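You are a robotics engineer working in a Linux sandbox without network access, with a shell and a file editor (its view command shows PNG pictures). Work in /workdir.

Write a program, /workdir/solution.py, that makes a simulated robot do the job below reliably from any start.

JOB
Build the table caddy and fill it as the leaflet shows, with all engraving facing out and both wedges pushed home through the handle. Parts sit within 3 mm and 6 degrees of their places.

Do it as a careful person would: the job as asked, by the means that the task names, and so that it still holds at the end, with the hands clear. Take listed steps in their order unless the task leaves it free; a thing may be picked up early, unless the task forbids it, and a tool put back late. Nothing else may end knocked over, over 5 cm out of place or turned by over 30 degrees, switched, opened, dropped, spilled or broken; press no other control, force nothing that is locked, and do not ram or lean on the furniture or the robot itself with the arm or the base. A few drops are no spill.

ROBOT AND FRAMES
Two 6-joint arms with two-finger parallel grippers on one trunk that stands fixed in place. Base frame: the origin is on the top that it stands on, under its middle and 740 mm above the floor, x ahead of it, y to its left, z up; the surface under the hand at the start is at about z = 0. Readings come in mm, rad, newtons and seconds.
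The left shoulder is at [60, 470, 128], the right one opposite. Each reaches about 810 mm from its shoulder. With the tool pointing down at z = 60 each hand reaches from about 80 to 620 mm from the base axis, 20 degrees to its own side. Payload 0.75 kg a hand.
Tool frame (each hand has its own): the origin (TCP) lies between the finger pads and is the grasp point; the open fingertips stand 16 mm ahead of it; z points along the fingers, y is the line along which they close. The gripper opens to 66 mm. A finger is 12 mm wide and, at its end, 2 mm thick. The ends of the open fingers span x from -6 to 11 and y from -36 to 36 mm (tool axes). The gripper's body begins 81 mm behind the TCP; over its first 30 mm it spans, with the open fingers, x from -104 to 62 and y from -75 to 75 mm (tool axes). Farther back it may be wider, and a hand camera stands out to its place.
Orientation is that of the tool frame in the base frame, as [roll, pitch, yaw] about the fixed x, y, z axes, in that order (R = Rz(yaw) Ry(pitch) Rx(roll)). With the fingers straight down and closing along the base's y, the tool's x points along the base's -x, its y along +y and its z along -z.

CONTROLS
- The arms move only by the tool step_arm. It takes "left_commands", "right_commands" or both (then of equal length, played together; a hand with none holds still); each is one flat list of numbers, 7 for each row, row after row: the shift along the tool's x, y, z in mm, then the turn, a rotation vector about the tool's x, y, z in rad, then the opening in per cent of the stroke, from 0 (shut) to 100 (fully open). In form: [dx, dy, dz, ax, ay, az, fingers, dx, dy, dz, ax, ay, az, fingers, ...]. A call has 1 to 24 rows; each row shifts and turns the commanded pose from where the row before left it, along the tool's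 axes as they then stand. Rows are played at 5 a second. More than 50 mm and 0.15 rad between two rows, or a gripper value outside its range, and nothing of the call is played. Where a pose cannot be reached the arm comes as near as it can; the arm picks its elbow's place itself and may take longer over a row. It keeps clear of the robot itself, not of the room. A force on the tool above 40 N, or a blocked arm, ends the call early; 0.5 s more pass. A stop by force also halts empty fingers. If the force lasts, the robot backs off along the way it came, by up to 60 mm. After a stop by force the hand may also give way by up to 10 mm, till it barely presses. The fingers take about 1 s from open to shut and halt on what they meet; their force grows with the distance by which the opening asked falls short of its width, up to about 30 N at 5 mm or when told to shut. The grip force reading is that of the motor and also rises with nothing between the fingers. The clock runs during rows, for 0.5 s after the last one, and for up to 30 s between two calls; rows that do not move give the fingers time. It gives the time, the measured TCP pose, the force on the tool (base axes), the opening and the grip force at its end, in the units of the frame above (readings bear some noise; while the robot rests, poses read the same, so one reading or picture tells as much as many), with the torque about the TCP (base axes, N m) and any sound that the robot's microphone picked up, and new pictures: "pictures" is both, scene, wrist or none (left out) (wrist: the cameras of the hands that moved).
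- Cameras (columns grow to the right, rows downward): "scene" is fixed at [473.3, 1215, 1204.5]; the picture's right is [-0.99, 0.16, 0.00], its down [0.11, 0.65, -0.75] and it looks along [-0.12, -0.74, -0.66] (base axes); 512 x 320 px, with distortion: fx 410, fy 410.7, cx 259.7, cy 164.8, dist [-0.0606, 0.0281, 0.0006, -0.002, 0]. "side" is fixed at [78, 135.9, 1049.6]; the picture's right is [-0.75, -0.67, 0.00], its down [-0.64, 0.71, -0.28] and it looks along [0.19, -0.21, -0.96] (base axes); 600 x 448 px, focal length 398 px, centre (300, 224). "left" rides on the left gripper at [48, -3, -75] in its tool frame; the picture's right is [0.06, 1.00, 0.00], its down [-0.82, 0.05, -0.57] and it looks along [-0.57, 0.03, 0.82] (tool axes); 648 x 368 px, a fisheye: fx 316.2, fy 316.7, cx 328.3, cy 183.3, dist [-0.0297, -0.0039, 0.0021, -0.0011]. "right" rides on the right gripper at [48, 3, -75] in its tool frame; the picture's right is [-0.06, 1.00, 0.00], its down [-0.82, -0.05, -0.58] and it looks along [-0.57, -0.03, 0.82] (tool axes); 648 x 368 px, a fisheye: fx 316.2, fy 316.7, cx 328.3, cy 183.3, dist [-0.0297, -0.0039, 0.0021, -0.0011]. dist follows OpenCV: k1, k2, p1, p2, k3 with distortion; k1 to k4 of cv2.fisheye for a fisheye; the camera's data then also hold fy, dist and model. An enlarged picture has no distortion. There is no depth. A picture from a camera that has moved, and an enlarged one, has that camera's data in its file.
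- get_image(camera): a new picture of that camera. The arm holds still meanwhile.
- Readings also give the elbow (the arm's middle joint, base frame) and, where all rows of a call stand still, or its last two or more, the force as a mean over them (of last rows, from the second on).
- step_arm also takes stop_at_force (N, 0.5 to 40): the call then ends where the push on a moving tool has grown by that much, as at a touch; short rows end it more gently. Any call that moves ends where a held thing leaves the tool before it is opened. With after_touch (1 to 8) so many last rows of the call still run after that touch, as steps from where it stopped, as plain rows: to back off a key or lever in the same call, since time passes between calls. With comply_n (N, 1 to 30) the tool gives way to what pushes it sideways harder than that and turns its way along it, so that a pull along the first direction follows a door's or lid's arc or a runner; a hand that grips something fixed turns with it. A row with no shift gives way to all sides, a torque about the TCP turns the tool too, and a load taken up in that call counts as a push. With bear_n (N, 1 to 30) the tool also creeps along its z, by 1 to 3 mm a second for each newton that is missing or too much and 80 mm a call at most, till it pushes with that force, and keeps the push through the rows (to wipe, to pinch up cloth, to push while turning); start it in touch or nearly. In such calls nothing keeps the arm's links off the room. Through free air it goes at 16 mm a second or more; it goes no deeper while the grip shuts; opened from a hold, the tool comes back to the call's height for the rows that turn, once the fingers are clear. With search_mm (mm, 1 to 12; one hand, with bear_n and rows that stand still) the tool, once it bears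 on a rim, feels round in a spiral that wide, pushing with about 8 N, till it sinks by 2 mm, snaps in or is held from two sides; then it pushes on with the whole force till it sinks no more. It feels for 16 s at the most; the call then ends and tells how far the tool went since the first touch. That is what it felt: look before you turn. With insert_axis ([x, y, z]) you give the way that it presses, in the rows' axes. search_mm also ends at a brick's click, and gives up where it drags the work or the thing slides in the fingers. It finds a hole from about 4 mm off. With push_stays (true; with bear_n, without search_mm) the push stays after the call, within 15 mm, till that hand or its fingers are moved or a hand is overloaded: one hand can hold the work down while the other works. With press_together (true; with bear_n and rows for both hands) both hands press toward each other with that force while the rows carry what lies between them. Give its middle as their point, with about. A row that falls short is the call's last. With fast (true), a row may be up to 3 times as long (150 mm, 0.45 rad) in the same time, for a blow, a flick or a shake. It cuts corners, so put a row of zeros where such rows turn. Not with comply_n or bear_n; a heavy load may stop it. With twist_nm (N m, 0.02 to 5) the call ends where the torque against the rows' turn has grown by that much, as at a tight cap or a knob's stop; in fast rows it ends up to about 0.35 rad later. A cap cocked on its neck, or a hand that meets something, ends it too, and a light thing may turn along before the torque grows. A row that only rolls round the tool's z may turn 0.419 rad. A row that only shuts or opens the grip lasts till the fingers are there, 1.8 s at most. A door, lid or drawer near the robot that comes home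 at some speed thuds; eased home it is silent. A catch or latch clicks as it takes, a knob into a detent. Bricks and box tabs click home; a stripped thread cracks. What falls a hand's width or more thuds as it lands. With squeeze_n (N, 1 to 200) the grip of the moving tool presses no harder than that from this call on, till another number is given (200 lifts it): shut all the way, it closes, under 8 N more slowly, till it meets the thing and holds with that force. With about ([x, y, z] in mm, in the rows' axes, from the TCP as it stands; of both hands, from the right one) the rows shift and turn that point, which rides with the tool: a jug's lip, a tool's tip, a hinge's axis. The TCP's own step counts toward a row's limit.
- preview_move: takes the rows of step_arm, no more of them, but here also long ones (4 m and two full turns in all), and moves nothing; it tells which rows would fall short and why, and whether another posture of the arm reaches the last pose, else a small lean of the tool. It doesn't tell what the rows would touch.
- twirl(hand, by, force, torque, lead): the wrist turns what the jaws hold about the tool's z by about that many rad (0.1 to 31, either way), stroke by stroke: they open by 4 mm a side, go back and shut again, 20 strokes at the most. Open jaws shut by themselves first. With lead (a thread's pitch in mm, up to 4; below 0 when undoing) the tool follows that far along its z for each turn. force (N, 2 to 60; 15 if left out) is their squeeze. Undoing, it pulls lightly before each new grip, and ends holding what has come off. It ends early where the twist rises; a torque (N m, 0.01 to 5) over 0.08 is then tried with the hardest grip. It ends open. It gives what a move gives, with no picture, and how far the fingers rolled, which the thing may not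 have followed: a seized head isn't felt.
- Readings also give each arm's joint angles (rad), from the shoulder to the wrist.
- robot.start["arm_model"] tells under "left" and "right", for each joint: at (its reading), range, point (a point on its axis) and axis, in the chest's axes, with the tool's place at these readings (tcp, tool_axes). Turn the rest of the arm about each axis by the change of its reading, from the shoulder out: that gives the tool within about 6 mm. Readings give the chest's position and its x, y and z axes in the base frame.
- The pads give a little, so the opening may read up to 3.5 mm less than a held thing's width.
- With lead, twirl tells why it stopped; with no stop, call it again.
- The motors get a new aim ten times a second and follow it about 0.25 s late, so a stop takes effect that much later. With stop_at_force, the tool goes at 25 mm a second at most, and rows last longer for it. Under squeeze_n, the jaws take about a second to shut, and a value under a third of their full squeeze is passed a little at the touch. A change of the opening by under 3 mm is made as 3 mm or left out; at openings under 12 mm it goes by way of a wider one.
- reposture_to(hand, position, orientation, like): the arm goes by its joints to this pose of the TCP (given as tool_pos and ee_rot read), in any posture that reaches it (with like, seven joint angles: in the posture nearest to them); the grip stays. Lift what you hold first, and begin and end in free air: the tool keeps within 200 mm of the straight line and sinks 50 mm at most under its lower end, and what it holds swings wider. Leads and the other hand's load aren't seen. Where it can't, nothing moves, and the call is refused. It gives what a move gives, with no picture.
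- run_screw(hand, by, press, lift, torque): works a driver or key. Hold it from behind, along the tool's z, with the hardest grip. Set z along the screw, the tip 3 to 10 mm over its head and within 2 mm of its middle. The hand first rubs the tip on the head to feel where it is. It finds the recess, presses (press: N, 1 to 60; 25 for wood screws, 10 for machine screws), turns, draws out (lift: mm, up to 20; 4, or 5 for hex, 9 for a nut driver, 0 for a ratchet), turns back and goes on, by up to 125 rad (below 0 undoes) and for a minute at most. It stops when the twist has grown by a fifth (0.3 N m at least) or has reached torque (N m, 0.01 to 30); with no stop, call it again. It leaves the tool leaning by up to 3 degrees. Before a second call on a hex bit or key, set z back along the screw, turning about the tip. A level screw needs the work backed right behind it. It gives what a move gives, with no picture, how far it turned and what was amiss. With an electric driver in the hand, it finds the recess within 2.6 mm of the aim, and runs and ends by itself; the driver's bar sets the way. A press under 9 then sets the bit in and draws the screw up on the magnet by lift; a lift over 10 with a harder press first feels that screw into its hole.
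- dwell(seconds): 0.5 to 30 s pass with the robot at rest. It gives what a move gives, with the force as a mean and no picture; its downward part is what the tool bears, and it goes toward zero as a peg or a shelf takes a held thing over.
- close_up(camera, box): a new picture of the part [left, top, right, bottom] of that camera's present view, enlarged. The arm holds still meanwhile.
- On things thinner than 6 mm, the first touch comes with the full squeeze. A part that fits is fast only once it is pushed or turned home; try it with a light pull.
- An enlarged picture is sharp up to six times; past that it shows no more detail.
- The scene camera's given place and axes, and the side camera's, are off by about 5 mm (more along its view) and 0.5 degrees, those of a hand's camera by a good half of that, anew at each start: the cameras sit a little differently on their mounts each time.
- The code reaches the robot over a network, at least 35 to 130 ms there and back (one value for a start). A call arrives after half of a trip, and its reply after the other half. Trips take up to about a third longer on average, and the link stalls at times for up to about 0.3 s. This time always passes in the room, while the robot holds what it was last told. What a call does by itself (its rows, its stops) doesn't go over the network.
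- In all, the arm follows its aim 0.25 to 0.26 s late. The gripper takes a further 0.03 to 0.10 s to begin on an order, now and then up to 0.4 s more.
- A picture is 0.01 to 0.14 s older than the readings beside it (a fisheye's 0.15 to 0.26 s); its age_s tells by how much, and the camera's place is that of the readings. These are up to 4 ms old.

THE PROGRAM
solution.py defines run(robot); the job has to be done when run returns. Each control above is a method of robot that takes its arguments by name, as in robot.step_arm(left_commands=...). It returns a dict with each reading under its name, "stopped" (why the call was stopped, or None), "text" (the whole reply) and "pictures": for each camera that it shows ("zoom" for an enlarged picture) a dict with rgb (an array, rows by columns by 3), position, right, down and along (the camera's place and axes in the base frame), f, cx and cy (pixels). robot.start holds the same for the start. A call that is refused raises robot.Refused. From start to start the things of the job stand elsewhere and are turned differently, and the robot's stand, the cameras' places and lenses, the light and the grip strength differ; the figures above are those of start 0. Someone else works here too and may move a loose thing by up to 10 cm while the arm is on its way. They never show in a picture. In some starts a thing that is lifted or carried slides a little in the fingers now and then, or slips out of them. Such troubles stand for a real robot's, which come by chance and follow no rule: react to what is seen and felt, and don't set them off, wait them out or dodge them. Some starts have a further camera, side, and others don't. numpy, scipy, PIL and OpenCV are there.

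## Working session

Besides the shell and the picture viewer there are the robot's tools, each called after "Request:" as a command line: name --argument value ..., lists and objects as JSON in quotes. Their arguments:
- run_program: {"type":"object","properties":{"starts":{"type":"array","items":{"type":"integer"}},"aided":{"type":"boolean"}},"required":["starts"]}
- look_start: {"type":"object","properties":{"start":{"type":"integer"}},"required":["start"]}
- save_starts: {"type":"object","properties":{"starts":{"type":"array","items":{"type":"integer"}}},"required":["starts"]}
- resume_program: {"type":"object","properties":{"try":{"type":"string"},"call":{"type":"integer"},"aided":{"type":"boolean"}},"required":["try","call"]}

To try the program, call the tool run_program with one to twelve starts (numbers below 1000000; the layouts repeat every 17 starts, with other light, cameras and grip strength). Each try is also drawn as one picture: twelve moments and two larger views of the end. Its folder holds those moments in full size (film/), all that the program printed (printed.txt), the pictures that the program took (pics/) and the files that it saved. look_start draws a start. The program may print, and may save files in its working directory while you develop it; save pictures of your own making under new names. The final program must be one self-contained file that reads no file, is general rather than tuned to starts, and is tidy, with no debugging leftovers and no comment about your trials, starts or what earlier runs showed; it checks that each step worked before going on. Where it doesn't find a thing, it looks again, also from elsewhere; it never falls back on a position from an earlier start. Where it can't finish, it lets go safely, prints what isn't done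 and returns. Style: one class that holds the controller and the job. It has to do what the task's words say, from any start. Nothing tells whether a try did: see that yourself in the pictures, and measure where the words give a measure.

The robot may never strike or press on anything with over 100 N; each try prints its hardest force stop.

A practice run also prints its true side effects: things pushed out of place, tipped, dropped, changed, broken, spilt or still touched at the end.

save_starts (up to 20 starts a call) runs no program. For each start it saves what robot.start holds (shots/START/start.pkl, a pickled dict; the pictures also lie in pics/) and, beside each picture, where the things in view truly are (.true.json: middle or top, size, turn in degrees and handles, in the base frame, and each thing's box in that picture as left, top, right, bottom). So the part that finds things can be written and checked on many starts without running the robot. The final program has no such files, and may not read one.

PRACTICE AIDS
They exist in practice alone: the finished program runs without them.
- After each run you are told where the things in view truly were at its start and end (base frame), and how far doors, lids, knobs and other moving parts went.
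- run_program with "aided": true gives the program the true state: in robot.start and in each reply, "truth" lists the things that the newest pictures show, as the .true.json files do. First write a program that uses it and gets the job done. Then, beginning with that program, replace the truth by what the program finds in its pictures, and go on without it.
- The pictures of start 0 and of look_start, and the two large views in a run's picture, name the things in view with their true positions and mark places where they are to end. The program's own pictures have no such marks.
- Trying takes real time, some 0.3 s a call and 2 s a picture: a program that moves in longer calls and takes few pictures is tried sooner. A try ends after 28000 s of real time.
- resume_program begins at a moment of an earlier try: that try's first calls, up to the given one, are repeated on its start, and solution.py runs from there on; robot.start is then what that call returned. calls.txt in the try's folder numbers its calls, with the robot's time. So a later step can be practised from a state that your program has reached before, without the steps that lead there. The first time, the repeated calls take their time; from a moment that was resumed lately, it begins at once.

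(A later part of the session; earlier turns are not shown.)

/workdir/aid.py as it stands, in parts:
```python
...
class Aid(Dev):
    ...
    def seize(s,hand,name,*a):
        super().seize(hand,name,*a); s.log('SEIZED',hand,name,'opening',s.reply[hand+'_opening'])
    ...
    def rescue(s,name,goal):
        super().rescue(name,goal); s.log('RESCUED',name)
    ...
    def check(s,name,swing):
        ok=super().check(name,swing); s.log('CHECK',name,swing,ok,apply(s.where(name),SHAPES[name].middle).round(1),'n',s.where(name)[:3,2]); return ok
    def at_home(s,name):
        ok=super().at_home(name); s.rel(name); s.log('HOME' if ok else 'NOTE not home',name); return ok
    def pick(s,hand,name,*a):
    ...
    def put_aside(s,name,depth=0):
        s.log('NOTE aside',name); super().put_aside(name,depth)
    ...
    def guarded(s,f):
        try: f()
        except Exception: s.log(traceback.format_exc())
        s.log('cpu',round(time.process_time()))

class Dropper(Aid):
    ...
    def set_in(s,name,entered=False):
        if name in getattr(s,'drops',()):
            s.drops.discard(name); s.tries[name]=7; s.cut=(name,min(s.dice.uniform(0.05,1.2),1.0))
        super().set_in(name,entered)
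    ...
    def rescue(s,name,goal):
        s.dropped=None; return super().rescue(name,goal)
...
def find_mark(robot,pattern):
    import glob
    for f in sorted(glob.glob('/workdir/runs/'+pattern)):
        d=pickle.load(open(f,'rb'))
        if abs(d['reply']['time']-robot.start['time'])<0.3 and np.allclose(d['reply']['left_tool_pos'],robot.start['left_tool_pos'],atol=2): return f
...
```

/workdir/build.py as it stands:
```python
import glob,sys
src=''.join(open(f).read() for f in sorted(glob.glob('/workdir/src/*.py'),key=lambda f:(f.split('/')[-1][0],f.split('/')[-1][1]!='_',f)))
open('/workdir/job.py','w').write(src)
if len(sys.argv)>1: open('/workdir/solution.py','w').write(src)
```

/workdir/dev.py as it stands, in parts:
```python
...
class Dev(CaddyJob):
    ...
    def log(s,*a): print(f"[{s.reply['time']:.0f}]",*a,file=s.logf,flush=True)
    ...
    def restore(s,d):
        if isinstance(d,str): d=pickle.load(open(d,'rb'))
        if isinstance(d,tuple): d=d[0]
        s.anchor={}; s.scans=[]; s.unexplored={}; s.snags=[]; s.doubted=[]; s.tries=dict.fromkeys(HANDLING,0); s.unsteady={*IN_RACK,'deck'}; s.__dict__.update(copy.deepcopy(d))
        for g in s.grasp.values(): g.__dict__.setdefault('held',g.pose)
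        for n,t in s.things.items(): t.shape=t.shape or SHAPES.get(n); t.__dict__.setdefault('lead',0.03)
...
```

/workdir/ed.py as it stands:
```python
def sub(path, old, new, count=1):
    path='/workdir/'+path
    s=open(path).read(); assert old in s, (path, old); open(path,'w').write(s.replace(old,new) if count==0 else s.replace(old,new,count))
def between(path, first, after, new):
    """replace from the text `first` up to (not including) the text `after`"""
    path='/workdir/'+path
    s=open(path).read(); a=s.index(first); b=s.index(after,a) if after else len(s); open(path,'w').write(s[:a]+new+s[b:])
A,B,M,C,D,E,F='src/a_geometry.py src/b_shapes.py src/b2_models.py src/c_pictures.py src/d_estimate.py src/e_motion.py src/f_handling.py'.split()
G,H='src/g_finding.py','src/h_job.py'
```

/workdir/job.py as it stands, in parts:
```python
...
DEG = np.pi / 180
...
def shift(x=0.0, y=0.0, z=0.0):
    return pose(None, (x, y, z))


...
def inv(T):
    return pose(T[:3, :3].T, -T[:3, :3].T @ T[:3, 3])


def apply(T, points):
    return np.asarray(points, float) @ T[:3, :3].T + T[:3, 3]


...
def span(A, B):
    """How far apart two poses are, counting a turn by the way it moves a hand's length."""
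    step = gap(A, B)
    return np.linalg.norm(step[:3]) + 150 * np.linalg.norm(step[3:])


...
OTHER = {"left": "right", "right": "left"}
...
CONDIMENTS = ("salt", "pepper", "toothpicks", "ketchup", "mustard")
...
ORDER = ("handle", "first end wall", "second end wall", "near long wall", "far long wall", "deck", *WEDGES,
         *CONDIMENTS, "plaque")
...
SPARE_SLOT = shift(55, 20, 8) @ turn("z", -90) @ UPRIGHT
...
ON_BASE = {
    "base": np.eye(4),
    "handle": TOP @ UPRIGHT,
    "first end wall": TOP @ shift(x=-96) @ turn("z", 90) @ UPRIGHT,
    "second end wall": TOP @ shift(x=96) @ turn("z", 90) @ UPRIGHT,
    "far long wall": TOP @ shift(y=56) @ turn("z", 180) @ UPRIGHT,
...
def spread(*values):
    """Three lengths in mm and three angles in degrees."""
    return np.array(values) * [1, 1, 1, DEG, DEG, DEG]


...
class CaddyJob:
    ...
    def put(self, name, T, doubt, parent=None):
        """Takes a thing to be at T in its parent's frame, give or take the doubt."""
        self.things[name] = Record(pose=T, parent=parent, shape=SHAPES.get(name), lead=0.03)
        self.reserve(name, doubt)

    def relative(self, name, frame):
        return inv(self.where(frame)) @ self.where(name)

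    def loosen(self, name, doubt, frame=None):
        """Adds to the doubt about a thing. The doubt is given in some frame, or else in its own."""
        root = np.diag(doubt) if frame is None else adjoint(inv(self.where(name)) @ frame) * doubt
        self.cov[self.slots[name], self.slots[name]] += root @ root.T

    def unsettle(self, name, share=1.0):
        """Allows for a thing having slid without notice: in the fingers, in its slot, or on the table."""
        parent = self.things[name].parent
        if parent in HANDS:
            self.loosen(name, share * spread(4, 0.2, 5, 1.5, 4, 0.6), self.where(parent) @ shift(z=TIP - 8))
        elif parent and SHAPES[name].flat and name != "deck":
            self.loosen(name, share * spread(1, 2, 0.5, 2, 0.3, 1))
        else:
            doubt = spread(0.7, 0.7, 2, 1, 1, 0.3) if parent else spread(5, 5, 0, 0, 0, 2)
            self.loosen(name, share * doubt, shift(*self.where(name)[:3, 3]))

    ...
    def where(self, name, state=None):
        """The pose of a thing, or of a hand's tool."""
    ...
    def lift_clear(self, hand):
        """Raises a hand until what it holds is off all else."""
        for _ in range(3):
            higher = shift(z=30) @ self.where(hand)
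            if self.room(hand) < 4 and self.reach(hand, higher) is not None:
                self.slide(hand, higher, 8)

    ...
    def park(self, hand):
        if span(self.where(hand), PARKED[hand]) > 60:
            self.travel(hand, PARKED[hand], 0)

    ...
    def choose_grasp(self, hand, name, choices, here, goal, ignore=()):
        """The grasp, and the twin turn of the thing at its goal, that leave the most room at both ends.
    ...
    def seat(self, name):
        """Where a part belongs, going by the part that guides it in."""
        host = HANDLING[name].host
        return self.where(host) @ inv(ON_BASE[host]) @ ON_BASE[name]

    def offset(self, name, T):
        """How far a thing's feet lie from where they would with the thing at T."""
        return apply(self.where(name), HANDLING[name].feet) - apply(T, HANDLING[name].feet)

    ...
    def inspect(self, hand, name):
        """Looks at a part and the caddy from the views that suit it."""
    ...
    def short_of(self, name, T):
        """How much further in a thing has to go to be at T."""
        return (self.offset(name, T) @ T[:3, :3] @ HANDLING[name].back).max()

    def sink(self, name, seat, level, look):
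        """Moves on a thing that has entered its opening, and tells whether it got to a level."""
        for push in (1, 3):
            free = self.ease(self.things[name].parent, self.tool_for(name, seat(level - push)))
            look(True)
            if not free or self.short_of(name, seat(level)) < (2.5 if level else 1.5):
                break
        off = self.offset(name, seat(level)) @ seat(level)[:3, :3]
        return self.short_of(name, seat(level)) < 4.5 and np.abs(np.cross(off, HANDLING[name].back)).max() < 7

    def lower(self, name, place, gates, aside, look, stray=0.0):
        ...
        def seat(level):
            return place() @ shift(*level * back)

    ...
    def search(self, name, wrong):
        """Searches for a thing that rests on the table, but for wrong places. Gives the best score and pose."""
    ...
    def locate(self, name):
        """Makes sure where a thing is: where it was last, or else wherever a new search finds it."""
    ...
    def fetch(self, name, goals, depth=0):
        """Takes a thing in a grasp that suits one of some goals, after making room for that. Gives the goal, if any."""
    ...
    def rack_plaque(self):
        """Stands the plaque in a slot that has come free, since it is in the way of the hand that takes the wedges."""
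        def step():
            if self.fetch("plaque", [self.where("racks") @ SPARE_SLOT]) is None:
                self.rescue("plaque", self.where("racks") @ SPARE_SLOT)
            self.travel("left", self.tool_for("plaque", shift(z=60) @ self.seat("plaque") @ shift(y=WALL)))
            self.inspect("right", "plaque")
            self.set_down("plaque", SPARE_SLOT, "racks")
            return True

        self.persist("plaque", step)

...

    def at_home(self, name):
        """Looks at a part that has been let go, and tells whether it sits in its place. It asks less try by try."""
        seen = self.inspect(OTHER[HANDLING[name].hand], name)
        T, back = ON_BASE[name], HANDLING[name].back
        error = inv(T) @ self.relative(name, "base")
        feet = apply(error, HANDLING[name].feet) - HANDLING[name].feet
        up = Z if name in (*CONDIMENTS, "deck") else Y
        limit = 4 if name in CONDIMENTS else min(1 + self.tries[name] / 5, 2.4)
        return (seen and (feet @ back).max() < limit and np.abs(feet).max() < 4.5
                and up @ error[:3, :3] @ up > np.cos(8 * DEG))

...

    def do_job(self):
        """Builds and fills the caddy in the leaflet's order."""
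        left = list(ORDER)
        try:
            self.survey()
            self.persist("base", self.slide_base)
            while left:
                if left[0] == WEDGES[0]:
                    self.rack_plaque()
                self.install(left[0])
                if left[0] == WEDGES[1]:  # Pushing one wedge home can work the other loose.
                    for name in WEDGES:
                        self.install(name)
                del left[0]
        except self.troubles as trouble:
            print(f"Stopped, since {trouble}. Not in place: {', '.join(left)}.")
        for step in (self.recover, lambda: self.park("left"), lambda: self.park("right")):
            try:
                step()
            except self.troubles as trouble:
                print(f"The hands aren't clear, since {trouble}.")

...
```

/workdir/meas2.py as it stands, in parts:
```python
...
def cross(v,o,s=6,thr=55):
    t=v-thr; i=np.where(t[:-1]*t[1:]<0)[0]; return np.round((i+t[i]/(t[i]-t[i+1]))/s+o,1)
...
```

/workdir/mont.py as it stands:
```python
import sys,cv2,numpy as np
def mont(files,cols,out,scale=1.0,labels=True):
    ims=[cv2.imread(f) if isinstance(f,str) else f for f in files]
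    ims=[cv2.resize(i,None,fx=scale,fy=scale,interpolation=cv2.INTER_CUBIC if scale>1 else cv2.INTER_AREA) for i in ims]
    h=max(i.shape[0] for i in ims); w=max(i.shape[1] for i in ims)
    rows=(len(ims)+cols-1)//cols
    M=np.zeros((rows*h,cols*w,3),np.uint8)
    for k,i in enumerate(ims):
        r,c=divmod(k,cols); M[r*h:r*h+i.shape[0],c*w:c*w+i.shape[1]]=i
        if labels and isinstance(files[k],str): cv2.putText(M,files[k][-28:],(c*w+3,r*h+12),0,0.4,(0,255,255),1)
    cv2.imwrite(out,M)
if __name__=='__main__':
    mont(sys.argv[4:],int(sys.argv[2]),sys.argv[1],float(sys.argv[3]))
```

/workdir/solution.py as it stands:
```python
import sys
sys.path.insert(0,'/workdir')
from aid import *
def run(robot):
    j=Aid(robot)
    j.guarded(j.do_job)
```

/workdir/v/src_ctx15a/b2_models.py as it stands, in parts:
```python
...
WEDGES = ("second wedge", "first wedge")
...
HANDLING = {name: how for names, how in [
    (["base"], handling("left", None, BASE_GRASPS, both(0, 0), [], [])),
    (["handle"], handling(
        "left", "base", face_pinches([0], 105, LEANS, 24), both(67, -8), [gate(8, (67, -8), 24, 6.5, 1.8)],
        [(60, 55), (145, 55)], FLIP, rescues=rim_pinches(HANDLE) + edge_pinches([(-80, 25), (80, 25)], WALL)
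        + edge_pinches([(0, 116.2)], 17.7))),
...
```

```bash
cd /workdir && for s in 146 148; do echo == $s; L=runs/069_start$s/log.txt; a=$(grep -n "MARK held_salt" $L | head -1 | cut -d: -f1); sed -n "$a,\$p" $L | grep -v "   run \|  miss" | python3 -c "
import sys,re
for l in sys.stdin:
    if ' fit ' in l:
        m=re.search(r\"'first wedge': \((.*?)\)\",l)
        if m: print(l.split('{')[0],m[1],end=' | ')
    elif re.search('GRASP right|GRASP left|ENTER|SINK|MARK|NOTE',l): print('\n'+l[:210].rstrip())
" | head -70; done
```

```text
== 146

[1314] MARK held_salt call 746
[1328] fit 262 right rough  0.82, 11 | [1328] fit 263 left rough  1.0, 28 | [1336] fit 264 right   1.0, 12 | [1336] fit 265 left   0.97, 36 | [1345] fit 266 right   1.0, 9 | [1345] fit 267 left   0.95, 36 | [1349] fit 268 right   1.0, 9 | [1349] fit 269 left   0.95, 36 | [1352] fit 270 right   1.0, 9 | [1352] fit 271 left   0.96, 36 | [1355] fit 272 right rough  1.0, 10 | [1355] fit 273 left rough  0.19, 36 | [1355] fit 273 left rough  0.13, 36 | 
[1355] ENTER salt 55.6 0.0 True [-0.6 -1.4 -4.1] F [-2.0, -1.0, 1.3]
[1358] fit 274 right rough  0.0, 10 | [1358] fit 275 left rough  0.23, 36 | [1358] fit 275 left rough  0.23, 36 | 
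[1358] SINK salt 49.6 True [-0.3 -0.4 -0.3] F [1.1, 3.0, 1.4] base [226.  10. 178.]
[1368] fit 277 left rough  0.23, 36 | [1368] fit 277 left rough  0.23, 36 | 
[1368] SINK salt 0 True [0.8 0.5 0.8] F [1.2, 2.8, 8.0] base [226.  10. 178.]
[1383] fit 278 left rough  0.0, 31 | [1383] fit 278 left rough  0.06, 36 | [1392] fit 279 left   0.18, 36 | [1392] fit 279 left rough  0.22, 36 | 
[1392] MARK salt call 793
[1417] fit 281 left rough  0.18, 36 | [1417] fit 281 left rough  0.18, 36 | 
[1417] GRASP right pepper 9.8 w 34 at [ 0.  0. 66.] skew [0. 0. 0.] q [-33. -35. 150.  -0.  65.  -4.] [ 79.  36.  62.  -0.  82. -58.] z [-0. -0. -1.] [ 0. -0. -1.] 0.4s

[1438] MARK held_pepper call 812
[1458] fit 285 left rough  0.09, 36 | [1458] fit 285 left rough  0.09, 36 | [1458] fit 285 left rough  0.16, 36 | [1468] fit 287 left   0.15, 36 | [1468] fit 287 left rough  0.09, 36 | [1480] fit 289 left   0.15, 36 | [1480] fit 289 left rough  0.15, 36 | [1480] fit 289 left rough  0.12, 36 | [1488] fit 291 left   0.15, 36 | [1488] fit 291 left rough  0.11, 36 | [1492] fit 293 left   0.15, 36 | [1492] fit 293 left rough  0.11, 34 | [1495] fit 295 left rough  0.15, 36 | [1495] fit 295 left rough  0.11, 36 | 
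[1495] ENTER pepper 55.6 0.0 True [-1.9  0.2 -7.3] F [-1.8, -5.3, -0.9]
[1498] fit 297 left rough  0.15, 36 | [1498] fit 297 left rough  0.11, 34 | 
[1498] SINK pepper 49.6 True [ 0.7 -2.  -4.4] F [-1.9, -7.5, -1.3] base [225.  10. 178.]

[1508] SINK pepper 0 True [ 0.9 -1.7 -0.1] F [0.0, 1.8, 6.1] base [226.  10. 178.]
[1522] fit 300 left rough  0.06, 35 | [1522] fit 300 left rough  0.13, 34 | [1522] fit 300 left rough  0.09, 35 | [1534] fit 301 left   0.1, 25 | 
[1534] MARK pepper call 861
[1558] fit 303 left rough  0.14, 36 | [1558] fit 303 left rough  0.14, 36 | 
[1558] GRASP right toothpicks 4.8 w 25.2 at [-2.  4. 67.] skew [0. 0. 0.] q [ 13.  -3. 124. -19.  55.  82.] [ 66.  18.  94.  10.  55. -36.] z [ 0.14 -0.24 -0.96] [-0.03  0.27 -0.96] 0.6s

[1558] GRASP right toothpicks 4.9 w 25.2 at [-4.  0. 67.] skew [0. 0. 0.] q [  4.  -9. 131.  -1.  42.   4.] [ 66.  18.  94.  10.  55. -36.] z [ 0.28  0.01 -0.96] [-0.03  0.27 -0.96] 0.8s

[1582] MARK held_toothpicks call 879
[1599] fit 306 right rough  0.15, 20 | [1599] fit 306 right rough  0.15, 20 | [1599] fit 307 left rough  0.06, 34 | [1599] fit 307 left rough  0.12, 34 | [1610] fit 308 right   0.1, 20 | [1610] fit 309 left   0.04, 38 | [1610] fit 309 left rough  0.05, 40 | [1620] fit 310 right   0.02, 20 | [1620] fit 311 left   0.05, 38 | [1620] fit 311 left rough  0.09, 40 | [1624] fit 312 right   0.02, 20 | [1624] fit 313 left   0.05, 38 | [1624] fit 313 left rough  0.09, 40 | [1631] fit 314 right   0.02, 20 | [1631] fit 315 left   0.05, 38 | [1631] fit 315 left rough  0.05, 38 | [1637] fit 316 right rough  0.03, 17 | [1637] fit 317 left rough  0.0, 38 | [1637] fit 317 left rough  0.08, 38 | 
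[1637] ENTER toothpicks 55.6 0.0 True [-0.6 -3.1 -8.7] F [-0.3, -2.7, -1.2]
[1640] fit 318 right rough  0.0, 16 | [1640] fit 319 left rough  0.06, 38 | [1640] fit 319 left rough  0.11, 38 | 
[1640] SINK toothpicks 49.6 True [-0.3 -2.6 -4.8] F [1.2, 2.8, 1.2] base [225.  10. 178.]
[1650] fit 321 left rough  0.05, 38 | [1650] fit 321 left rough  0.05, 38 | 
[1650] SINK toothpicks 0 True [ 0.4 -1.8 -1. ] F [-0.3, 0.7, 2.0] base [225.  10. 178.]
[1662] fit 322 left rough  0.01, 34 | [1662] fit 322 left rough  0.06, 34 | [1671] fit 323 left   0.12, 36 | [1671] fit 323 left rough  0.16, 36 | 
[1671] MARK toothpicks call 928
[1693] fit 325 left rough  0.14, 36 | [1693] fit 325 left rough  0.17, 36 | 
[1693] GRASP right ketchup 11.9 w 42 at [-0. -0. 77.] skew [0. 0. 0.] q [ -7.  -0. 117.   0.  63.  -8.] [ 63.  32.  67.  -0.  81. -55.] z [ 0.  0. -1.] [ 0. -0. -1.] 0.1s

[1713] MARK held_ketchup call 946
[1728] fit 329 left rough  0.14, 31 | [1728] fit 329 left rough  0.29, 31 | [1738] fit 331 left   0.11, 36 | [1738] fit 331 left rough  0.14, 36 | [1745] fit 333 left   0.04, 36 | [1745] fit 333 left rough  0.1, 36 | [1749] fit 335 left   0.09, 36 | [1749] fit 335 left rough  0.13, 36 | [1755] fit 337 left   0.06, 36 | [1755] fit 337 left rough  0.18, 36 | [1761] fit 339 left rough  0.1, 36 | [1761] fit 339 left rough  0.19, 36 | 
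[1761] ENTER ketchup 55.6 0.0 True [-0.5 -1.2 -4.5] F [0.0, 1.2, 2.7]
[1764] fit 341 left rough  0.09, 36 | [1764] fit 341 left rough  0.18, 36 | 
[1764] SINK ketchup 49.6 True [-0.5 -1.4 -1. ] F [-1.3, -0.6, 1.1] base [225.  10. 177.]
[1774] fit 343 left rough  0.1, 36 | [1774] fit 343 left rough  0.11, 36 | 
[1774] SINK ketchup 0 True [ 0.1 -1.   0.9] F [0.6, 1.3, 2.2] base [225.  10. 178.]
[1788] fit 344 left rough  0.35, 26 | [1788] fit 344 left rough  0.39, 26 | [1797] fit 345 left   0.14, 36 | [1797] fit 345 left rough  0.12, 36 | [1797] fit 345 left rough  0.15, 36 | 
[1797] MARK ketchup call 994
[1813] fit 347 left rough  0.15, 38 | [1813] fit 347 left rough  0.15, 38 | 
[1813] GRASP right mustard 12.0 w 42 at [ 0. -0. 77.] skew [0. 0. 0.] q [36. 14. 97. -0. 68. -4.] [78. 24. 81. -0. 75. 20.] z [ 0. -0. -1.] [ 0. -0. -1.] 0.1s

[1833] MARK held_mustard call 1011
[1844] fit 351 left rough  0.07, 36 | [1844] fit 351 left rough  0.19, 36 | [1854] fit 353 left   0.1, 36 | [1854] fit 353 left rough  0.28, 36 | [1866] fit 355 left   0.1, 36 | [1866] fit 355 left rough  0.29, 36 | [1870] fit 357 left   0.1, 36 | [1870] fit 357 left rough  0.31, 36 | [1875] fit 359 left   0.1, 36 | [1875] fit 359 left rough  0.31, 36 | [1878] fit 361 left rough  0.1, 36 | [1878] fit 361 left rough  0.27, 36 | 
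[1878] ENTER mustard 55.6 0.0 True [-0.7 -1.3 -4. ] F [-0.1, -1.4, 1.0]
[1881] fit 363 left rough  0.1, 36 | [1881] fit 363 left rough  0.24, 36 | 
[1881] SINK mustard 49.6 True [-0.6 -1.  -2.4] F [-0.6, 0.7, 2.3] base [225.  10. 178.]
[1890] fit 365 left rough  0.1, 36 | [1890] fit 365 left rough  0.28, 36 | 
[1890] SINK mustard 0 True [-0.2 -0.9  0.7] F [0.2, 2.1, 7.9] base [225.  10. 178.]
[1906] fit 366 left rough  0.15, 36 | [1906] fit 366 left rough  0.12, 36 | [1915] fit 367 left   0.07, 36 | [1915] fit 367 left rough  0.29, 36 | 
[1915] MARK mustard call 1057
[1929] fit 369 left rough  0.13, 38 | [1929] fit 369 left rough  0.14, 37 | 
[1929] GRASP left plaque 11.5 w 5.6 at [ 0. 88.  0.] skew [0. 0. 0.] q [-41.  10.  99.  -0.  70.  49.] [-68.  19.  86.   0.  75. 114.] z [-0. -0. -1.] [ 0. -0. -1.] 0.0s

[1945] MARK held_plaque call 1072
[1957] fit 372 left rough  0.0, 13 | [1957] fit 373 right rough  0.17, 27 | [1957] fit 373 right rough  0.14, 29 | [1962] fit 374 left   0.0, 12 | [1968] fit 376 left   0.07, 14 | [1971] fit 378 left   0.07, 14 | [1975] fit 380 left   0.07, 14 | [1978] fit 382 left rough  0.07, 14 | 
[1978] ENTER plaque 55.6 4 True [-0.8  0.  -1.2 -0.7 -0.1 -5. ] F [0.1, -0.4, 1.7]
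[1982] fit 384 left rough  0.25, 16 | [1982] fit 384 left rough  0.25, 16 | 
[1982] SINK plaque 49.6 True [-1.4  1.2 -5.5 -1.4  0.9 -6.2] F [-2.5, 6.3, -0.5] base [225.  10. 178.]
[1991] fit 386 left rough  0.3, 23 | [1991] fit 386 left rough  0.3, 23 | 
[1991] SINK plaque 0 True [-0.5  0.3  0.2 -0.5  0.1 -0.5] F [1.4, -0.7, 8.0] base [225.  10. 178.]
== 148

[1260] MARK held_salt call 691
[1273] fit 233 right rough  0.8, 10 | [1273] fit 234 left rough  1.0, 27 | [1281] fit 235 right   0.8, 10 | [1281] fit 236 left   0.97, 36 | [1290] fit 238 left   0.96, 36 | [1293] fit 239 right rough  0.87, 8 | [1293] fit 240 left rough  0.96, 36 | 
[1293] ENTER salt 55.6 0.0 True [ 0.4 -1.3 -5.9] F [-1.4, -2.2, -0.1]
[1296] fit 241 right rough  1.0, 8 | [1296] fit 242 left rough  0.96, 36 | 
[1296] SINK salt 49.6 True [-0.1 -1.2 -3.9] F [-4.5, -9.9, -3.2] base [219.   8. 177.]
[1305] fit 244 left rough  0.94, 36 | 
[1305] SINK salt 0 True [ 0.4 -0.2  0.4] F [-0.5, -1.2, 1.1] base [219.   8. 177.]
[1318] fit 245 left rough  0.97, 36 | [1327] fit 246 left   0.92, 36 | 
[1327] MARK salt call 732
[1343] fit 248 left rough  0.96, 38 | 
[1343] GRASP right pepper 9.8 w 34 at [-0. -0. 66.] skew [0. 0. 0.] q [  5.   4. 114.   0.  62. -10.] [ 80.  36.  63.   0.  82. -58.] z [-0.  0. -1.] [-0. -0. -1.] 0.5s

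[1363] MARK held_pepper call 749
[1380] fit 252 left rough  0.99, 36 | [1388] fit 254 left   0.96, 36 | [1394] fit 256 left   0.95, 36 | [1394] fit 256 left rough  0.95, 36 | [1398] fit 258 left   0.95, 36 | [1414] fit 260 left   0.95, 36 | [1418] fit 262 left rough  0.95, 36 | [1418] fit 262 left rough  0.95, 36 | 
[1418] ENTER pepper 55.6 0.0 False [ 6.7 -5.1  0.4] F [-1.6, -5.5, 3.9]
[1422] fit 264 left   0.95, 36 | [1436] fit 266 left   0.95, 36 | [1439] fit 268 left   0.95, 36 | [1442] fit 270 left rough  0.95, 36 | 
[1442] ENTER pepper 55.6 -0.0 False [ 2.3  2.3 -0.5] F [-1.2, -2.5, 6.9]
[1446] fit 272 left   0.95, 36 | [1455] fit 274 left   0.95, 36 | [1461] fit 276 left   0.95, 36 | [1464] fit 278 left rough  0.95, 36 | 
[1464] ENTER pepper 55.6 0.0 True [ 1.5  0.9 -4.7] F [-0.2, 1.7, 1.4]
[1466] fit 280 left rough  0.95, 36 | [1466] fit 280 left rough  0.95, 36 | 
[1466] SINK pepper 49.6 True [-0.2  1.4 -1.8] F [-0.5, 2.7, 2.3] base [219.   8. 177.]

[1475] SINK pepper 0 True [ 2.2 -1.4  0.4] F [0.1, 4.4, 9.7] base [220.   8. 177.]
[1489] fit 283 left rough  0.97, 34 | [1497] fit 284 left   0.97, 29 | 
[1497] MARK pepper call 833
[1516] fit 286 left rough  0.96, 38 | 
[1516] GRASP right toothpicks 5.1 w 25.2 at [ 3. -3. 67.] skew [0. 0. 0.] q [26. 20. 93.  1. 51. -2.] [69. 16. 96.  3. 52. -9.] z [ 0.25  0.13 -0.96] [ 0.06  0.27 -0.96] 0.8s

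[1537] MARK held_toothpicks call 851
[1549] fit 290 left rough  0.97, 33 | [1559] fit 292 left   0.95, 38 | [1565] fit 294 left   0.96, 38 | [1568] fit 296 left   0.96, 38 | [1572] fit 298 left   0.95, 38 | [1575] fit 300 left rough  0.96, 38 | 
[1575] ENTER toothpicks 55.6 0.0 True [ 1.9 -1.5 -2.2] F [-1.9, -2.0, 4.4]
[1578] fit 302 left rough  0.91, 38 | [1582] fit 304 left rough  0.91, 38 | [1582] fit 304 left rough  0.91, 38 | 
[1582] SINK toothpicks 49.6 True [ 1.9 -2.8  3.9] F [0.7, 4.6, 9.3] base [220.   8. 177.]
[1584] fit 306 left rough  0.95, 38 | [1584] fit 306 left rough  0.95, 38 | 
[1584] SINK toothpicks 0 False [ 1.3 -3.6 53.9] F [1.3, 5.5, 9.4] base [219.   9. 178.]
[1597] fit 307 right   0.5, 8 | [1597] fit 307 right rough  0.4, 14 | [1597] fit 308 left   0.96, 38 | [1604] fit 309 right   0.5, 8 | [1604] fit 310 left   0.96, 38 | [1607] fit 312 left rough  0.96, 38 | 
[1607] ENTER toothpicks 55.6 -0.0 True [ 1.  -1.2 -4.9] F [-0.7, -0.7, 1.8]
[1609] fit 313 right rough  0.5, 8 | [1609] fit 314 left rough  0.92, 38 | [1609] fit 314 left rough  0.92, 38 | 
[1609] SINK toothpicks 49.6 True [ 1.1 -0.7 -1.8] F [-0.4, 0.7, 1.4] base [220.   9. 177.]
[1619] fit 315 right rough  0.73, 14 | [1619] fit 315 right rough  0.63, 16 | [1619] fit 316 left rough  0.96, 38 | 
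[1619] SINK toothpicks 0 True [1.1 1.1 0. ] F [-1.1, 2.1, 1.9] base [220.   9. 177.]
[1631] fit 317 left rough  0.99, 35 | [1637] fit 318 left   0.96, 36 | 
[1637] MARK toothpicks call 920
[1651] fit 320 left rough  0.96, 38 | 
[1651] GRASP right ketchup 11.9 w 42 at [-0. -0. 77.] skew [0. 0. 0.] q [33. 41. 53. -0. 86. 30.] [ 64.  32.  68.   0.  81. -54.] z [ 0. -0. -1.] [-0. -0. -1.] 0.1s

[1672] MARK held_ketchup call 937
[1688] fit 324 left rough  0.98, 30 | [1698] fit 326 left   0.96, 38 | [1704] fit 328 left   1.0, 38 | [1710] fit 330 left   0.96, 38 | [1716] fit 332 left   1.0, 38 | [1716] fit 332 left   1.0, 38 | [1721] fit 334 left rough  0.96, 38 | [1721] fit 334 left rough  0.96, 38 | 
[1721] ENTER ketchup 55.6 0.0 True [ 0.5 -1.  -7.9] F [-0.7, -1.7, 0.3]
[1723] fit 336 left rough  0.0, 38 | [1723] fit 336 left rough  0.09, 36 | 
[1723] SINK ketchup 49.6 True [ 0.8 -0.5 -6.9] F [1.4, 2.8, 1.3] base [219.   9. 177.]
[1732] fit 338 left rough  0.0, 38 | [1732] fit 338 left rough  0.13, 36 | 
[1732] SINK ketchup 0 True [0.8 0.5 0.7] F [-0.8, 0.8, 6.0] base [219.   9. 177.]
[1749] fit 339 left rough  0.3, 28 | [1749] fit 339 left rough  0.36, 28 | [1757] fit 340 left   0.0, 36 | [1757] fit 340 left rough  0.0, 36 | 
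[1757] MARK ketchup call 986
[1775] fit 342 left rough  0.0, 38 | [1775] fit 342 left rough  0.0, 38 | 
[1775] GRASP right mustard 12.0 w 42 at [-0. -0. 77.] skew [0. 0. 0.] q [ 8. 24. 83. -0. 73.  6.] [78. 24. 81.  0. 76. 21.] z [ 0.  0. -1.] [-0. -0. -1.] 0.1s

[1795] MARK held_mustard call 1004
[1810] fit 346 left rough  0.0, 36 | [1810] fit 346 left rough  0.1, 36 | [1821] fit 348 left   0.09, 36 | [1821] fit 348 left rough  0.1, 36 | [1830] fit 350 left   0.09, 36 | [1830] fit 350 left rough  0.09, 36 | [1834] fit 352 left rough  0.14, 36 | [1834] fit 352 left rough  0.18, 36 | 
[1834] ENTER mustard 55.6 0.0 True [ 0.7 -0.9 -4.2] F [0.1, -0.3, 1.7]
[1837] fit 354 left rough  0.09, 36 | [1837] fit 354 left rough  0.18, 36 | 
[1837] SINK mustard 49.6 True [ 0.6 -1.3 -1.6] F [0.9, 3.6, 2.2] base [220.   8. 178.]
[1846] fit 356 left rough  0.13, 36 | [1846] fit 356 left rough  0.21, 36 | 
[1846] SINK mustard 0 True [0.2 0.2 0.2] F [-1.0, 3.1, 8.0] base [220.   8. 178.]
[1862] fit 357 left rough  0.01, 36 | [1862] fit 357 left rough  0.0, 36 | [1873] fit 358 left   0.1, 36 | [1873] fit 358 left rough  0.24, 36 | 
[1873] MARK mustard call 1045
[1887] fit 360 left rough  0.0, 38 | [1887] fit 360 left rough  0.0, 38 | 
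[1887] GRASP left plaque 11.6 w 5.6 at [ 0. 88.  0.] skew [0. 0. 0.] q [-30.  11.  98.  -0.  71.  60.] [-69.  19.  86.  -0.  75. 114.] z [-0.01 -0.   -1.  ] [-0. -0. -1.] 0.0s
```

```bash
cd /workdir && cat pv.py | head -30; python3 pv.py 2 1.3 069_146:271,273 069_148:334,336
```

```text
# pv.py cols scale RUN:n RUN:jn ... -> v/a.png   (RUN as 038_2)
import sys,pickle,cv2
from mont import mont
ims=[]
for a in sys.argv[3:]:
    r,ns=a.split(':'); r,s=r.split('_'); r=f'runs/{r}_start{s}/views'
    for n in ns.split(','):
        if n[0]=='j': ims.append(cv2.imread(f'{r}/{int(n[1:]):03d}.jpg')); continue
        d,pic,h=pickle.load(open(f'{r}/{int(n):03d}.pkl','rb')); im=pic['rgb'][...,::-1].copy(); cv2.putText(im,f's{s} {n} {h}',(3,14),0,0.5,(0,255,255),1); ims.append(im)
mont(ims,int(sys.argv[1]),'v/a.png',float(sys.argv[2]))
```

View /workdir/v/a.png

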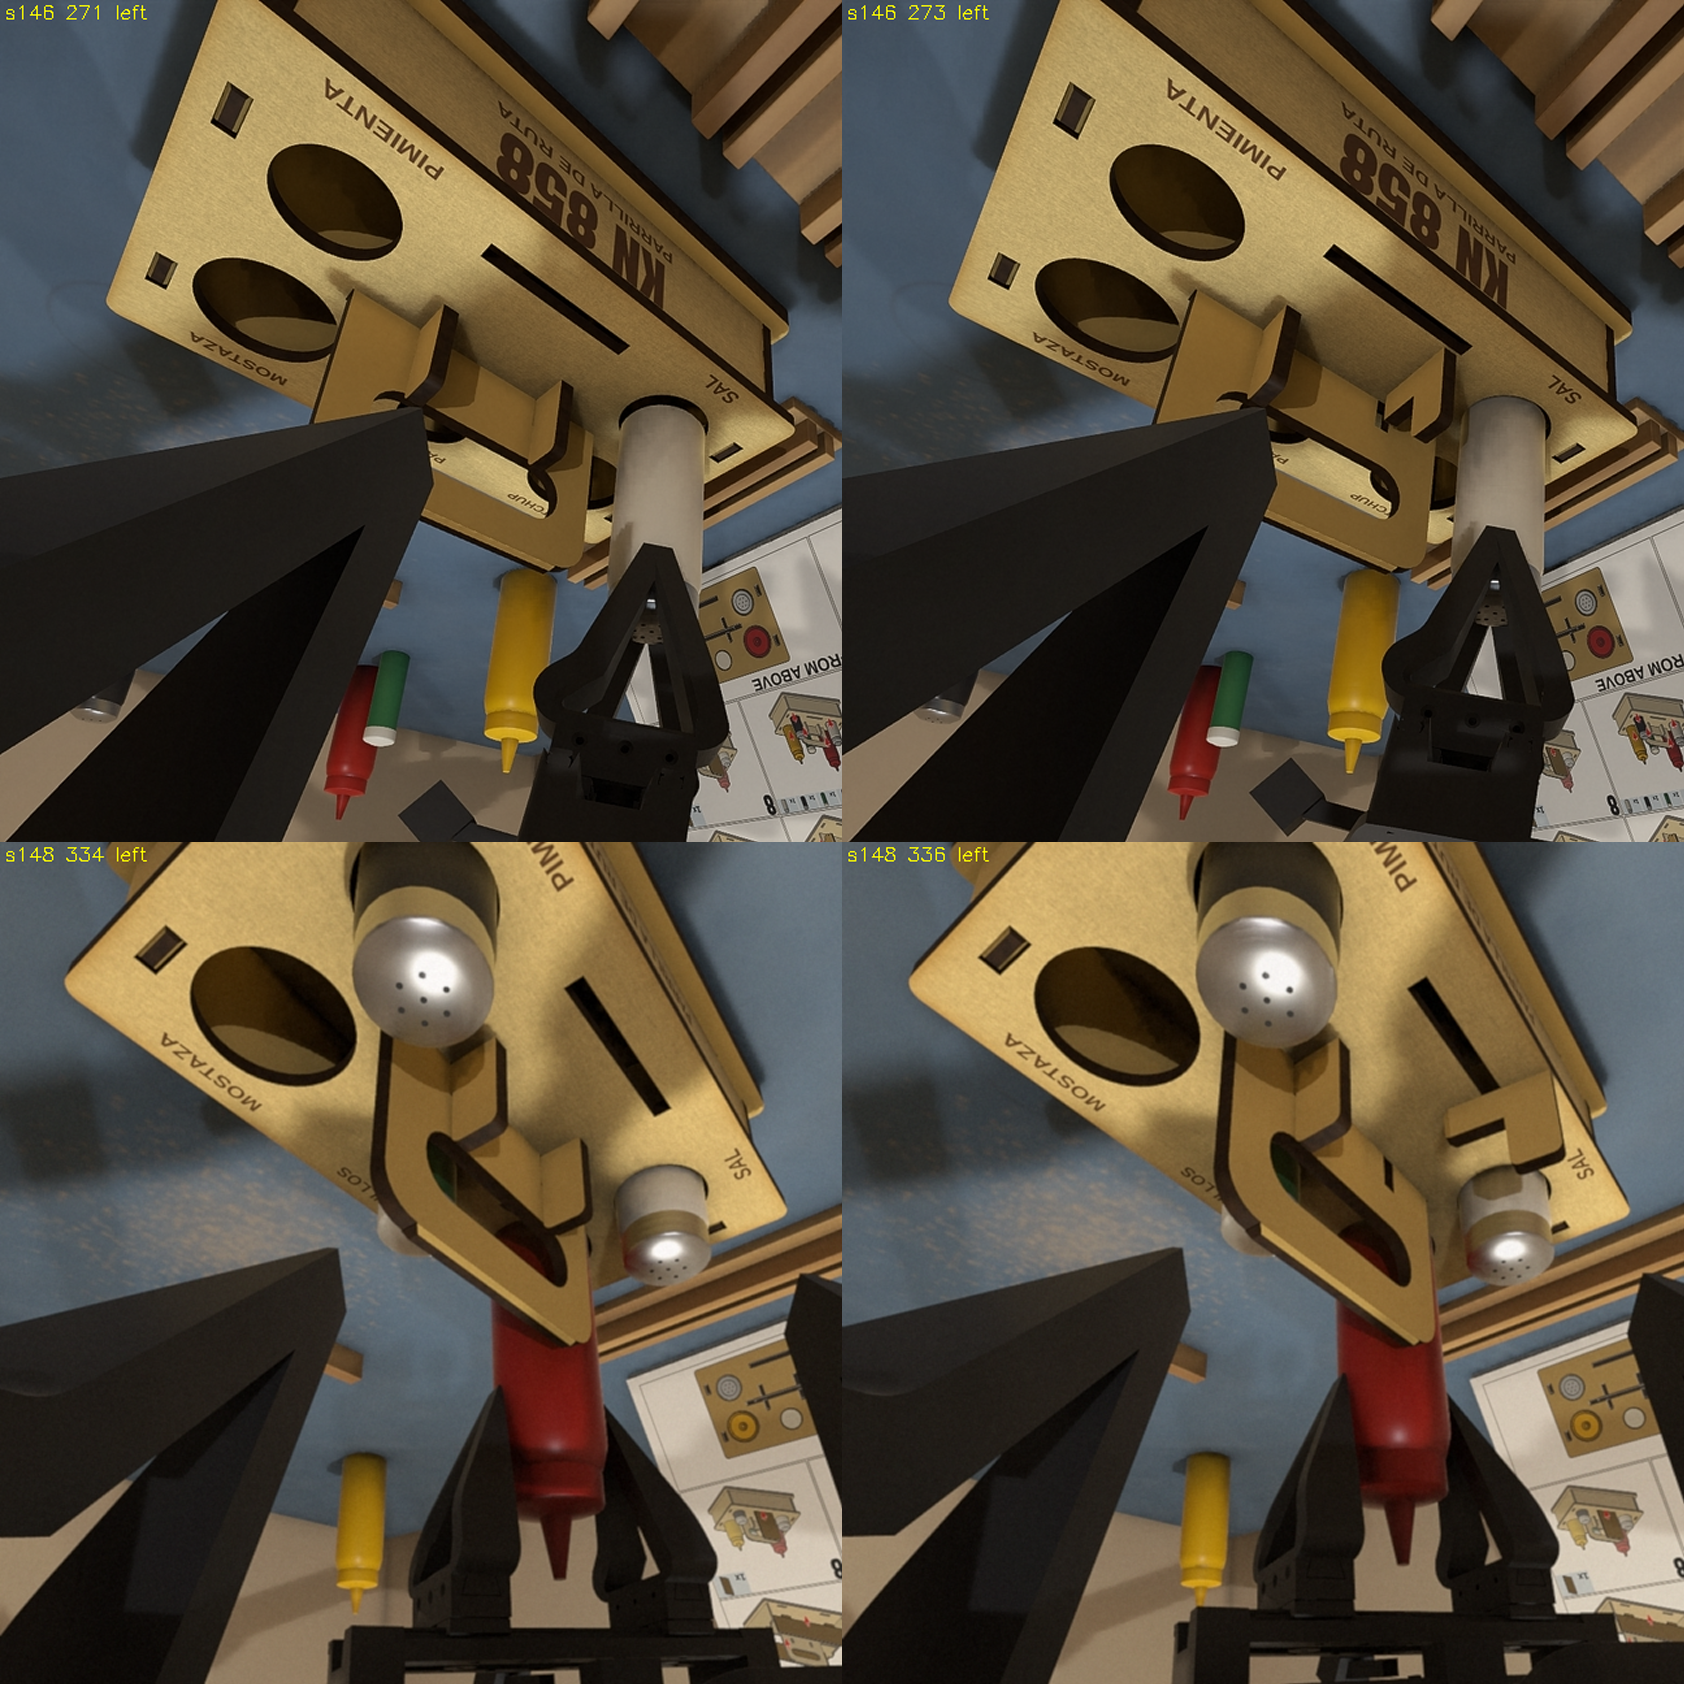

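```bash
cd /workdir && grep -n "MARK mustard\|MARK plaque" runs/069_start14[68]/log.txt; sed -n 70,114p src/b2_models.py; python3 - <<'E'
from dev import *
for run in ('069_start146','069_start148','069_start144','069_start147'):
  for m in ('mustard','plaque'):
    j=Dev.__new__(Dev); j.restore(f'runs/{run}/mark_{m}.pkl')
    out=[]
    for w in WEDGES:
        for d in (0,10,20,35):
            how=HANDLING[w]; T=j.seat(w)@shift(-d)
            out.append(round(j.choose_grasp('left',w,how.grasps,T,None)[0],1))
        out.append(('goal',round(j.choose_grasp('left',w,how.grasps,None,j.seat(w))[0],1)))
    print(run,m,out)
E
```

```text
runs/069_start146/log.txt:1311:[1915] MARK mustard call 1057
runs/069_start146/log.txt:1386:[2004] MARK plaque call 1115
runs/069_start148/log.txt:1270:[1873] MARK mustard call 1045
runs/069_start148/log.txt:1351:[1972] MARK plaque call 1105

# Bounds on log(red / green), log(green / blue) and log(green), each less the table's.
WOOD = ((0.03, 0.33, -9), (0.6, 0.95, 9))
COLOURS = {"salt": ((0.07, 0.06, -0.6), (0.32, 0.38, 9)), "pepper": ((-0.1, -0.1, -9), (0.35, 0.45, -0.85)),
           "toothpicks": ((-9, 0.2, -9), (-0.22, 9, 9)), "ketchup": ((0.75, -9, -9), (9, 9, 9)),
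           "mustard": ((0.08, 0.95, -9), (0.7, 9, 9)), "leaflet": ((0.07, 0.06, 0), (0.3, 0.35, 9))}
WEDGES = ("second wedge", "first wedge")
ORDER = ("handle", "first end wall", "second end wall", "near long wall", "far long wall", "deck", *WEDGES,
         *CONDIMENTS, "plaque")

# Where each part stands in the racks, and where the leaflet has it on the base.
IN_RACK = {name: shift(x, y, z) @ turn("z", -90) @ UPRIGHT for name, (x, y, z) in {
    "handle": (110, 0, 16), "first end wall": (-110, 0, 16), "second end wall": (-55, 0, 16),
    "far long wall": (0, 0, 16), "near long wall": (55, 0, 16),
    "first wedge": (95, -345, 8), "second wedge": (95, -280, 8), "plaque": (95, -195, 8)}.items()}
SPARE_SLOT = shift(55, 20, 8) @ turn("z", -90) @ UPRIGHT
TOP = shift(z=BASE_THICK / 2)
ON_BASE = {
    "base": np.eye(4),
    "handle": TOP @ UPRIGHT,
    "first end wall": TOP @ shift(x=-96) @ turn("z", 90) @ UPRIGHT,
    "second end wall": TOP @ shift(x=96) @ turn("z", 90) @ UPRIGHT,
    "far long wall": TOP @ shift(y=56) @ turn("z", 180) @ UPRIGHT,
    "near long wall": TOP @ shift(y=-56) @ UPRIGHT,
    "deck": TOP @ shift(z=WALL + THICK / 2),
    "first wedge": TOP @ shift(-24, -THICK / 2, WALL + THICK) @ turn("z", 90) @ UPRIGHT,
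    "second wedge": TOP @ shift(24, -THICK / 2, WALL + THICK) @ turn("z", 90) @ UPRIGHT,
    "salt": TOP @ shift(-66, -28), "pepper": TOP @ shift(66, -28), "toothpicks": TOP @ shift(0, 37),
    "ketchup": TOP @ shift(-66, 28.5), "mustard": TOP @ shift(66, 28.5),
    "plaque": TOP @ shift(y=-47) @ UPRIGHT,
}
SITE = shift(226, 8, BASE_TOP - BASE_THICK / 2) @ turn("z", 180)
WORK_SPACE = block(-160, 160, -110, 110, -5, 200)
ENGRAVED = {"far long wall": (45, 15, 38), "near long wall": (45, 15, 38), "plaque": (18, 45, 100)}


def half_turned(shape, T):
    """A pose half a turn round: a plate's in its own plane, and anything else's about the vertical."""
    pivot, axis = (shape.covered.mean(0), T[:3, 2]) if shape.flat else (shape.middle, Z)
    return shift(*apply(T, pivot)) @ pose(rot(np.pi * axis) @ T[:3, :3]) @ shift(*-pivot)


def stances(name):
    """The ways that a thing may rest on the table."""
    shape = SHAPES[name]
069_start146 mustard [np.float64(3.6), np.float64(10.1), np.float64(11.0), np.float64(11.9), ('goal', np.float64(3.6)), np.float64(3.5), np.float64(9.7), np.float64(10.5), np.float64(11.8), ('goal', np.float64(3.6))]
069_start146 plaque [-inf, -inf, -inf, -inf, ('goal', -inf), -inf, -inf, -inf, -inf, ('goal', -inf)]
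069_start148 mustard [np.float64(3.6), np.float64(8.2), np.float64(9.1), np.float64(11.9), ('goal', np.float64(3.6)), np.float64(3.5), np.float64(10.1), np.float64(10.8), np.float64(11.8), ('goal', np.float64(3.5))]
069_start148 plaque [-inf, -inf, -inf, -inf, ('goal', -inf), -inf, -inf, -inf, -inf, ('goal', -inf)]
069_start144 mustard [np.float64(3.6), np.float64(9.0), np.float64(9.8), np.float64(11.9), ('goal', np.float64(3.6)), np.float64(3.5), np.float64(9.4), np.float64(10.1), np.float64(11.8), ('goal', np.float64(3.6))]
069_start144 plaque [-inf, -inf, -inf, -inf, ('goal', -inf), -inf, -inf, -inf, -inf, ('goal', -inf)]
069_start147 mustard [np.float64(3.5), np.float64(9.5), np.float64(10.5), np.float64(11.8), ('goal', np.float64(3.5)), np.float64(3.5), np.float64(9.2), np.float64(10.0), np.float64(11.8), ('goal', np.float64(3.5))]
069_start147 plaque [-inf, -inf, -inf, -inf, ('goal', -inf), -inf, -inf, -inf, -inf, ('goal', -inf)]
```

```bash
cd /workdir && python3 - <<'E'
from ed import *
between(H,'    def at_home(self, name):','    def do_job(self):','''    def at_home(self, name, limit):
        """Looks at a part that has been let go, and tells whether it sits in its place, at most a limit short."""
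        how = HANDLING[name]
        if name in WEDGES:
            seen = self.check(name, 30) or self.check(name, 55)
        else:
            seen = self.inspect(OTHER[how.hand], name)
        error = inv(ON_BASE[name]) @ self.relative(name, "base")
        feet, up = apply(error, how.feet) - how.feet, Z if name in (*CONDIMENTS, "deck") else Y
        return (seen and (feet @ how.back).max() < limit and np.abs(feet).max() < 4.5
                and up @ error[:3, :3] @ up > np.cos(8 * DEG))

    def install(self, name):
        """Brings a part to its place in the caddy, unless it is there."""
        how = HANDLING[name]

        def step():
            limit = 4 if name in CONDIMENTS else min(1 + self.tries[name] / 5, 2.2)
            if name in WEDGES and self.things[name].parent is None and self.within(name, self.seat(name), 23):
                self.put(name, self.relative(name, "base"), spread(0.5, 0.5, 0.5, 1, 0.3, 1), "base")
            entered = self.things[name].parent == "base" and span(self.relative(name, "base"), ON_BASE[name]) < 140
            if entered and self.at_home(name, limit):
                return True
            self.locate("base")
            _, grasp, twin = self.choose_grasp(how.hand, name, how.grasps if entered else [], self.where(name), None)
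            if grasp:
                self.park(OTHER[how.hand])
                self.seize(how.hand, name, grasp, twin)
            elif self.fetch(name, [self.seat(name)]) is None:
                if name in CONDIMENTS:
                    self.put_aside(name)
                    return False
                self.rescue(name, self.seat(name))
            self.set_in(name, bool(grasp))
            return self.at_home(name, limit)

        self.persist(name, step)

''')
sub(H,'''                self.install(left[0])
                if left[0] == WEDGES[1]:  # Pushing one wedge home can work the other loose.
                    for name in WEDGES:
                        self.install(name)
                del left[0]
''','''                if left[0] in (CONDIMENTS[0], "plaque"):  # A wedge can work loose.
                    for name in WEDGES:
                        self.install(name)
                self.install(left[0])
                del left[0]
                if not left and self.tries["plaque"] < 7 and not all(self.at_home(name, 2.5) for name in WEDGES):
                    left = [*WEDGES, "plaque"]
''')
sub(H,'''"""Stands the plaque in a slot that has come free, since it is in the way of the hand that takes the wedges."""''','''"""Stands the plaque in a slot that has come free, since it is in the way of the hand with the wedges."""''')
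sub(H,'''                self.rescue("plaque", self.where("racks") @ SPARE_SLOT)
''','''                self.rescue("plaque", self.where("racks") @ SPARE_SLOT)
            self.lift_clear("left")
''')
sub(F,'''    def sink(self, name, seat, level, look):''','''    def within(self, name, T, short):
        """Tells whether a thing is on its way in to T, and has less than so far to go."""
        off = self.offset(name, T) @ T[:3, :3]
        return self.short_of(name, T) < short and np.abs(np.cross(off, HANDLING[name].back)).max() < 7

    def sink(self, name, seat, level, look):''')
sub(F,'''        off = self.offset(name, seat(level)) @ seat(level)[:3, :3]
        return self.short_of(name, seat(level)) < 4.5 and np.abs(np.cross(off, HANDLING[name].back)).max() < 7
''','''        return self.within(name, seat(level), 4.5)
''')
sub(D,'''self.loosen(name, share * spread(1, 2, 0.5, 2, 0.3, 1))''','''self.loosen(name, share * spread(*np.abs(HANDLING[name].back) + [1, 1, 0.5], 2, 0.3, 1))''')
sub('aid.py','''    def at_home(s,name):
        ok=super().at_home(name);''','''    def at_home(s,name,limit):
        ok=super().at_home(name,limit);''')
E
grep -n "^CONDIMENTS" src/*.py; grep -n "parent is None\|parent == \"base\"" src/*.py; python3 build.py
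cat > dev_mix.py <<'E'
import sys,re
sys.path.insert(0,'/workdir')
from aid import *
class R(Aid):
    def survey(s): pass
    def slide_base(s): return True
    def persist(s,name,step):
        if name!='base': super().persist(name,step)
def run(robot):
    if robot.start['time']<1:
        j=Aid(robot); return j.guarded(j.do_job)
    f=find_mark(robot,'06[7-9]*/mark_*.pkl') or find_mark(robot,'07*/mark_*.pkl')
    j=R(robot,f); j.log('resumed',f)
    done=os.path.basename(f)[5:-4].replace('_',' ')
    job.ORDER=ORDER[ORDER.index(done)+1:] or ('plaque',)
    if done=='plaque':
        j.tries['plaque']=0
        inst=j.install
        def skip(name):
            if name=='plaque': j.install=inst
        j.install=skip
    j.guarded(j.do_job)
E
cp dev_mix.py solution.py
```

```text
src/b2_models.py:67:CONDIMENTS = ("salt", "pepper", "toothpicks", "ketchup", "mustard")
src/g_finding.py:212:        if view and name in self.unsteady and self.things[name].parent is None:
src/h_job.py:4:        return [name for name in CONDIMENTS if self.things[name].parent is None]
src/h_job.py:190:            if name in WEDGES and self.things[name].parent is None and self.within(name, self.seat(name), 23):
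src/h_job.py:192:            entered = self.things[name].parent == "base" and span(self.relative(name, "base"), ON_BASE[name]) < 140
```

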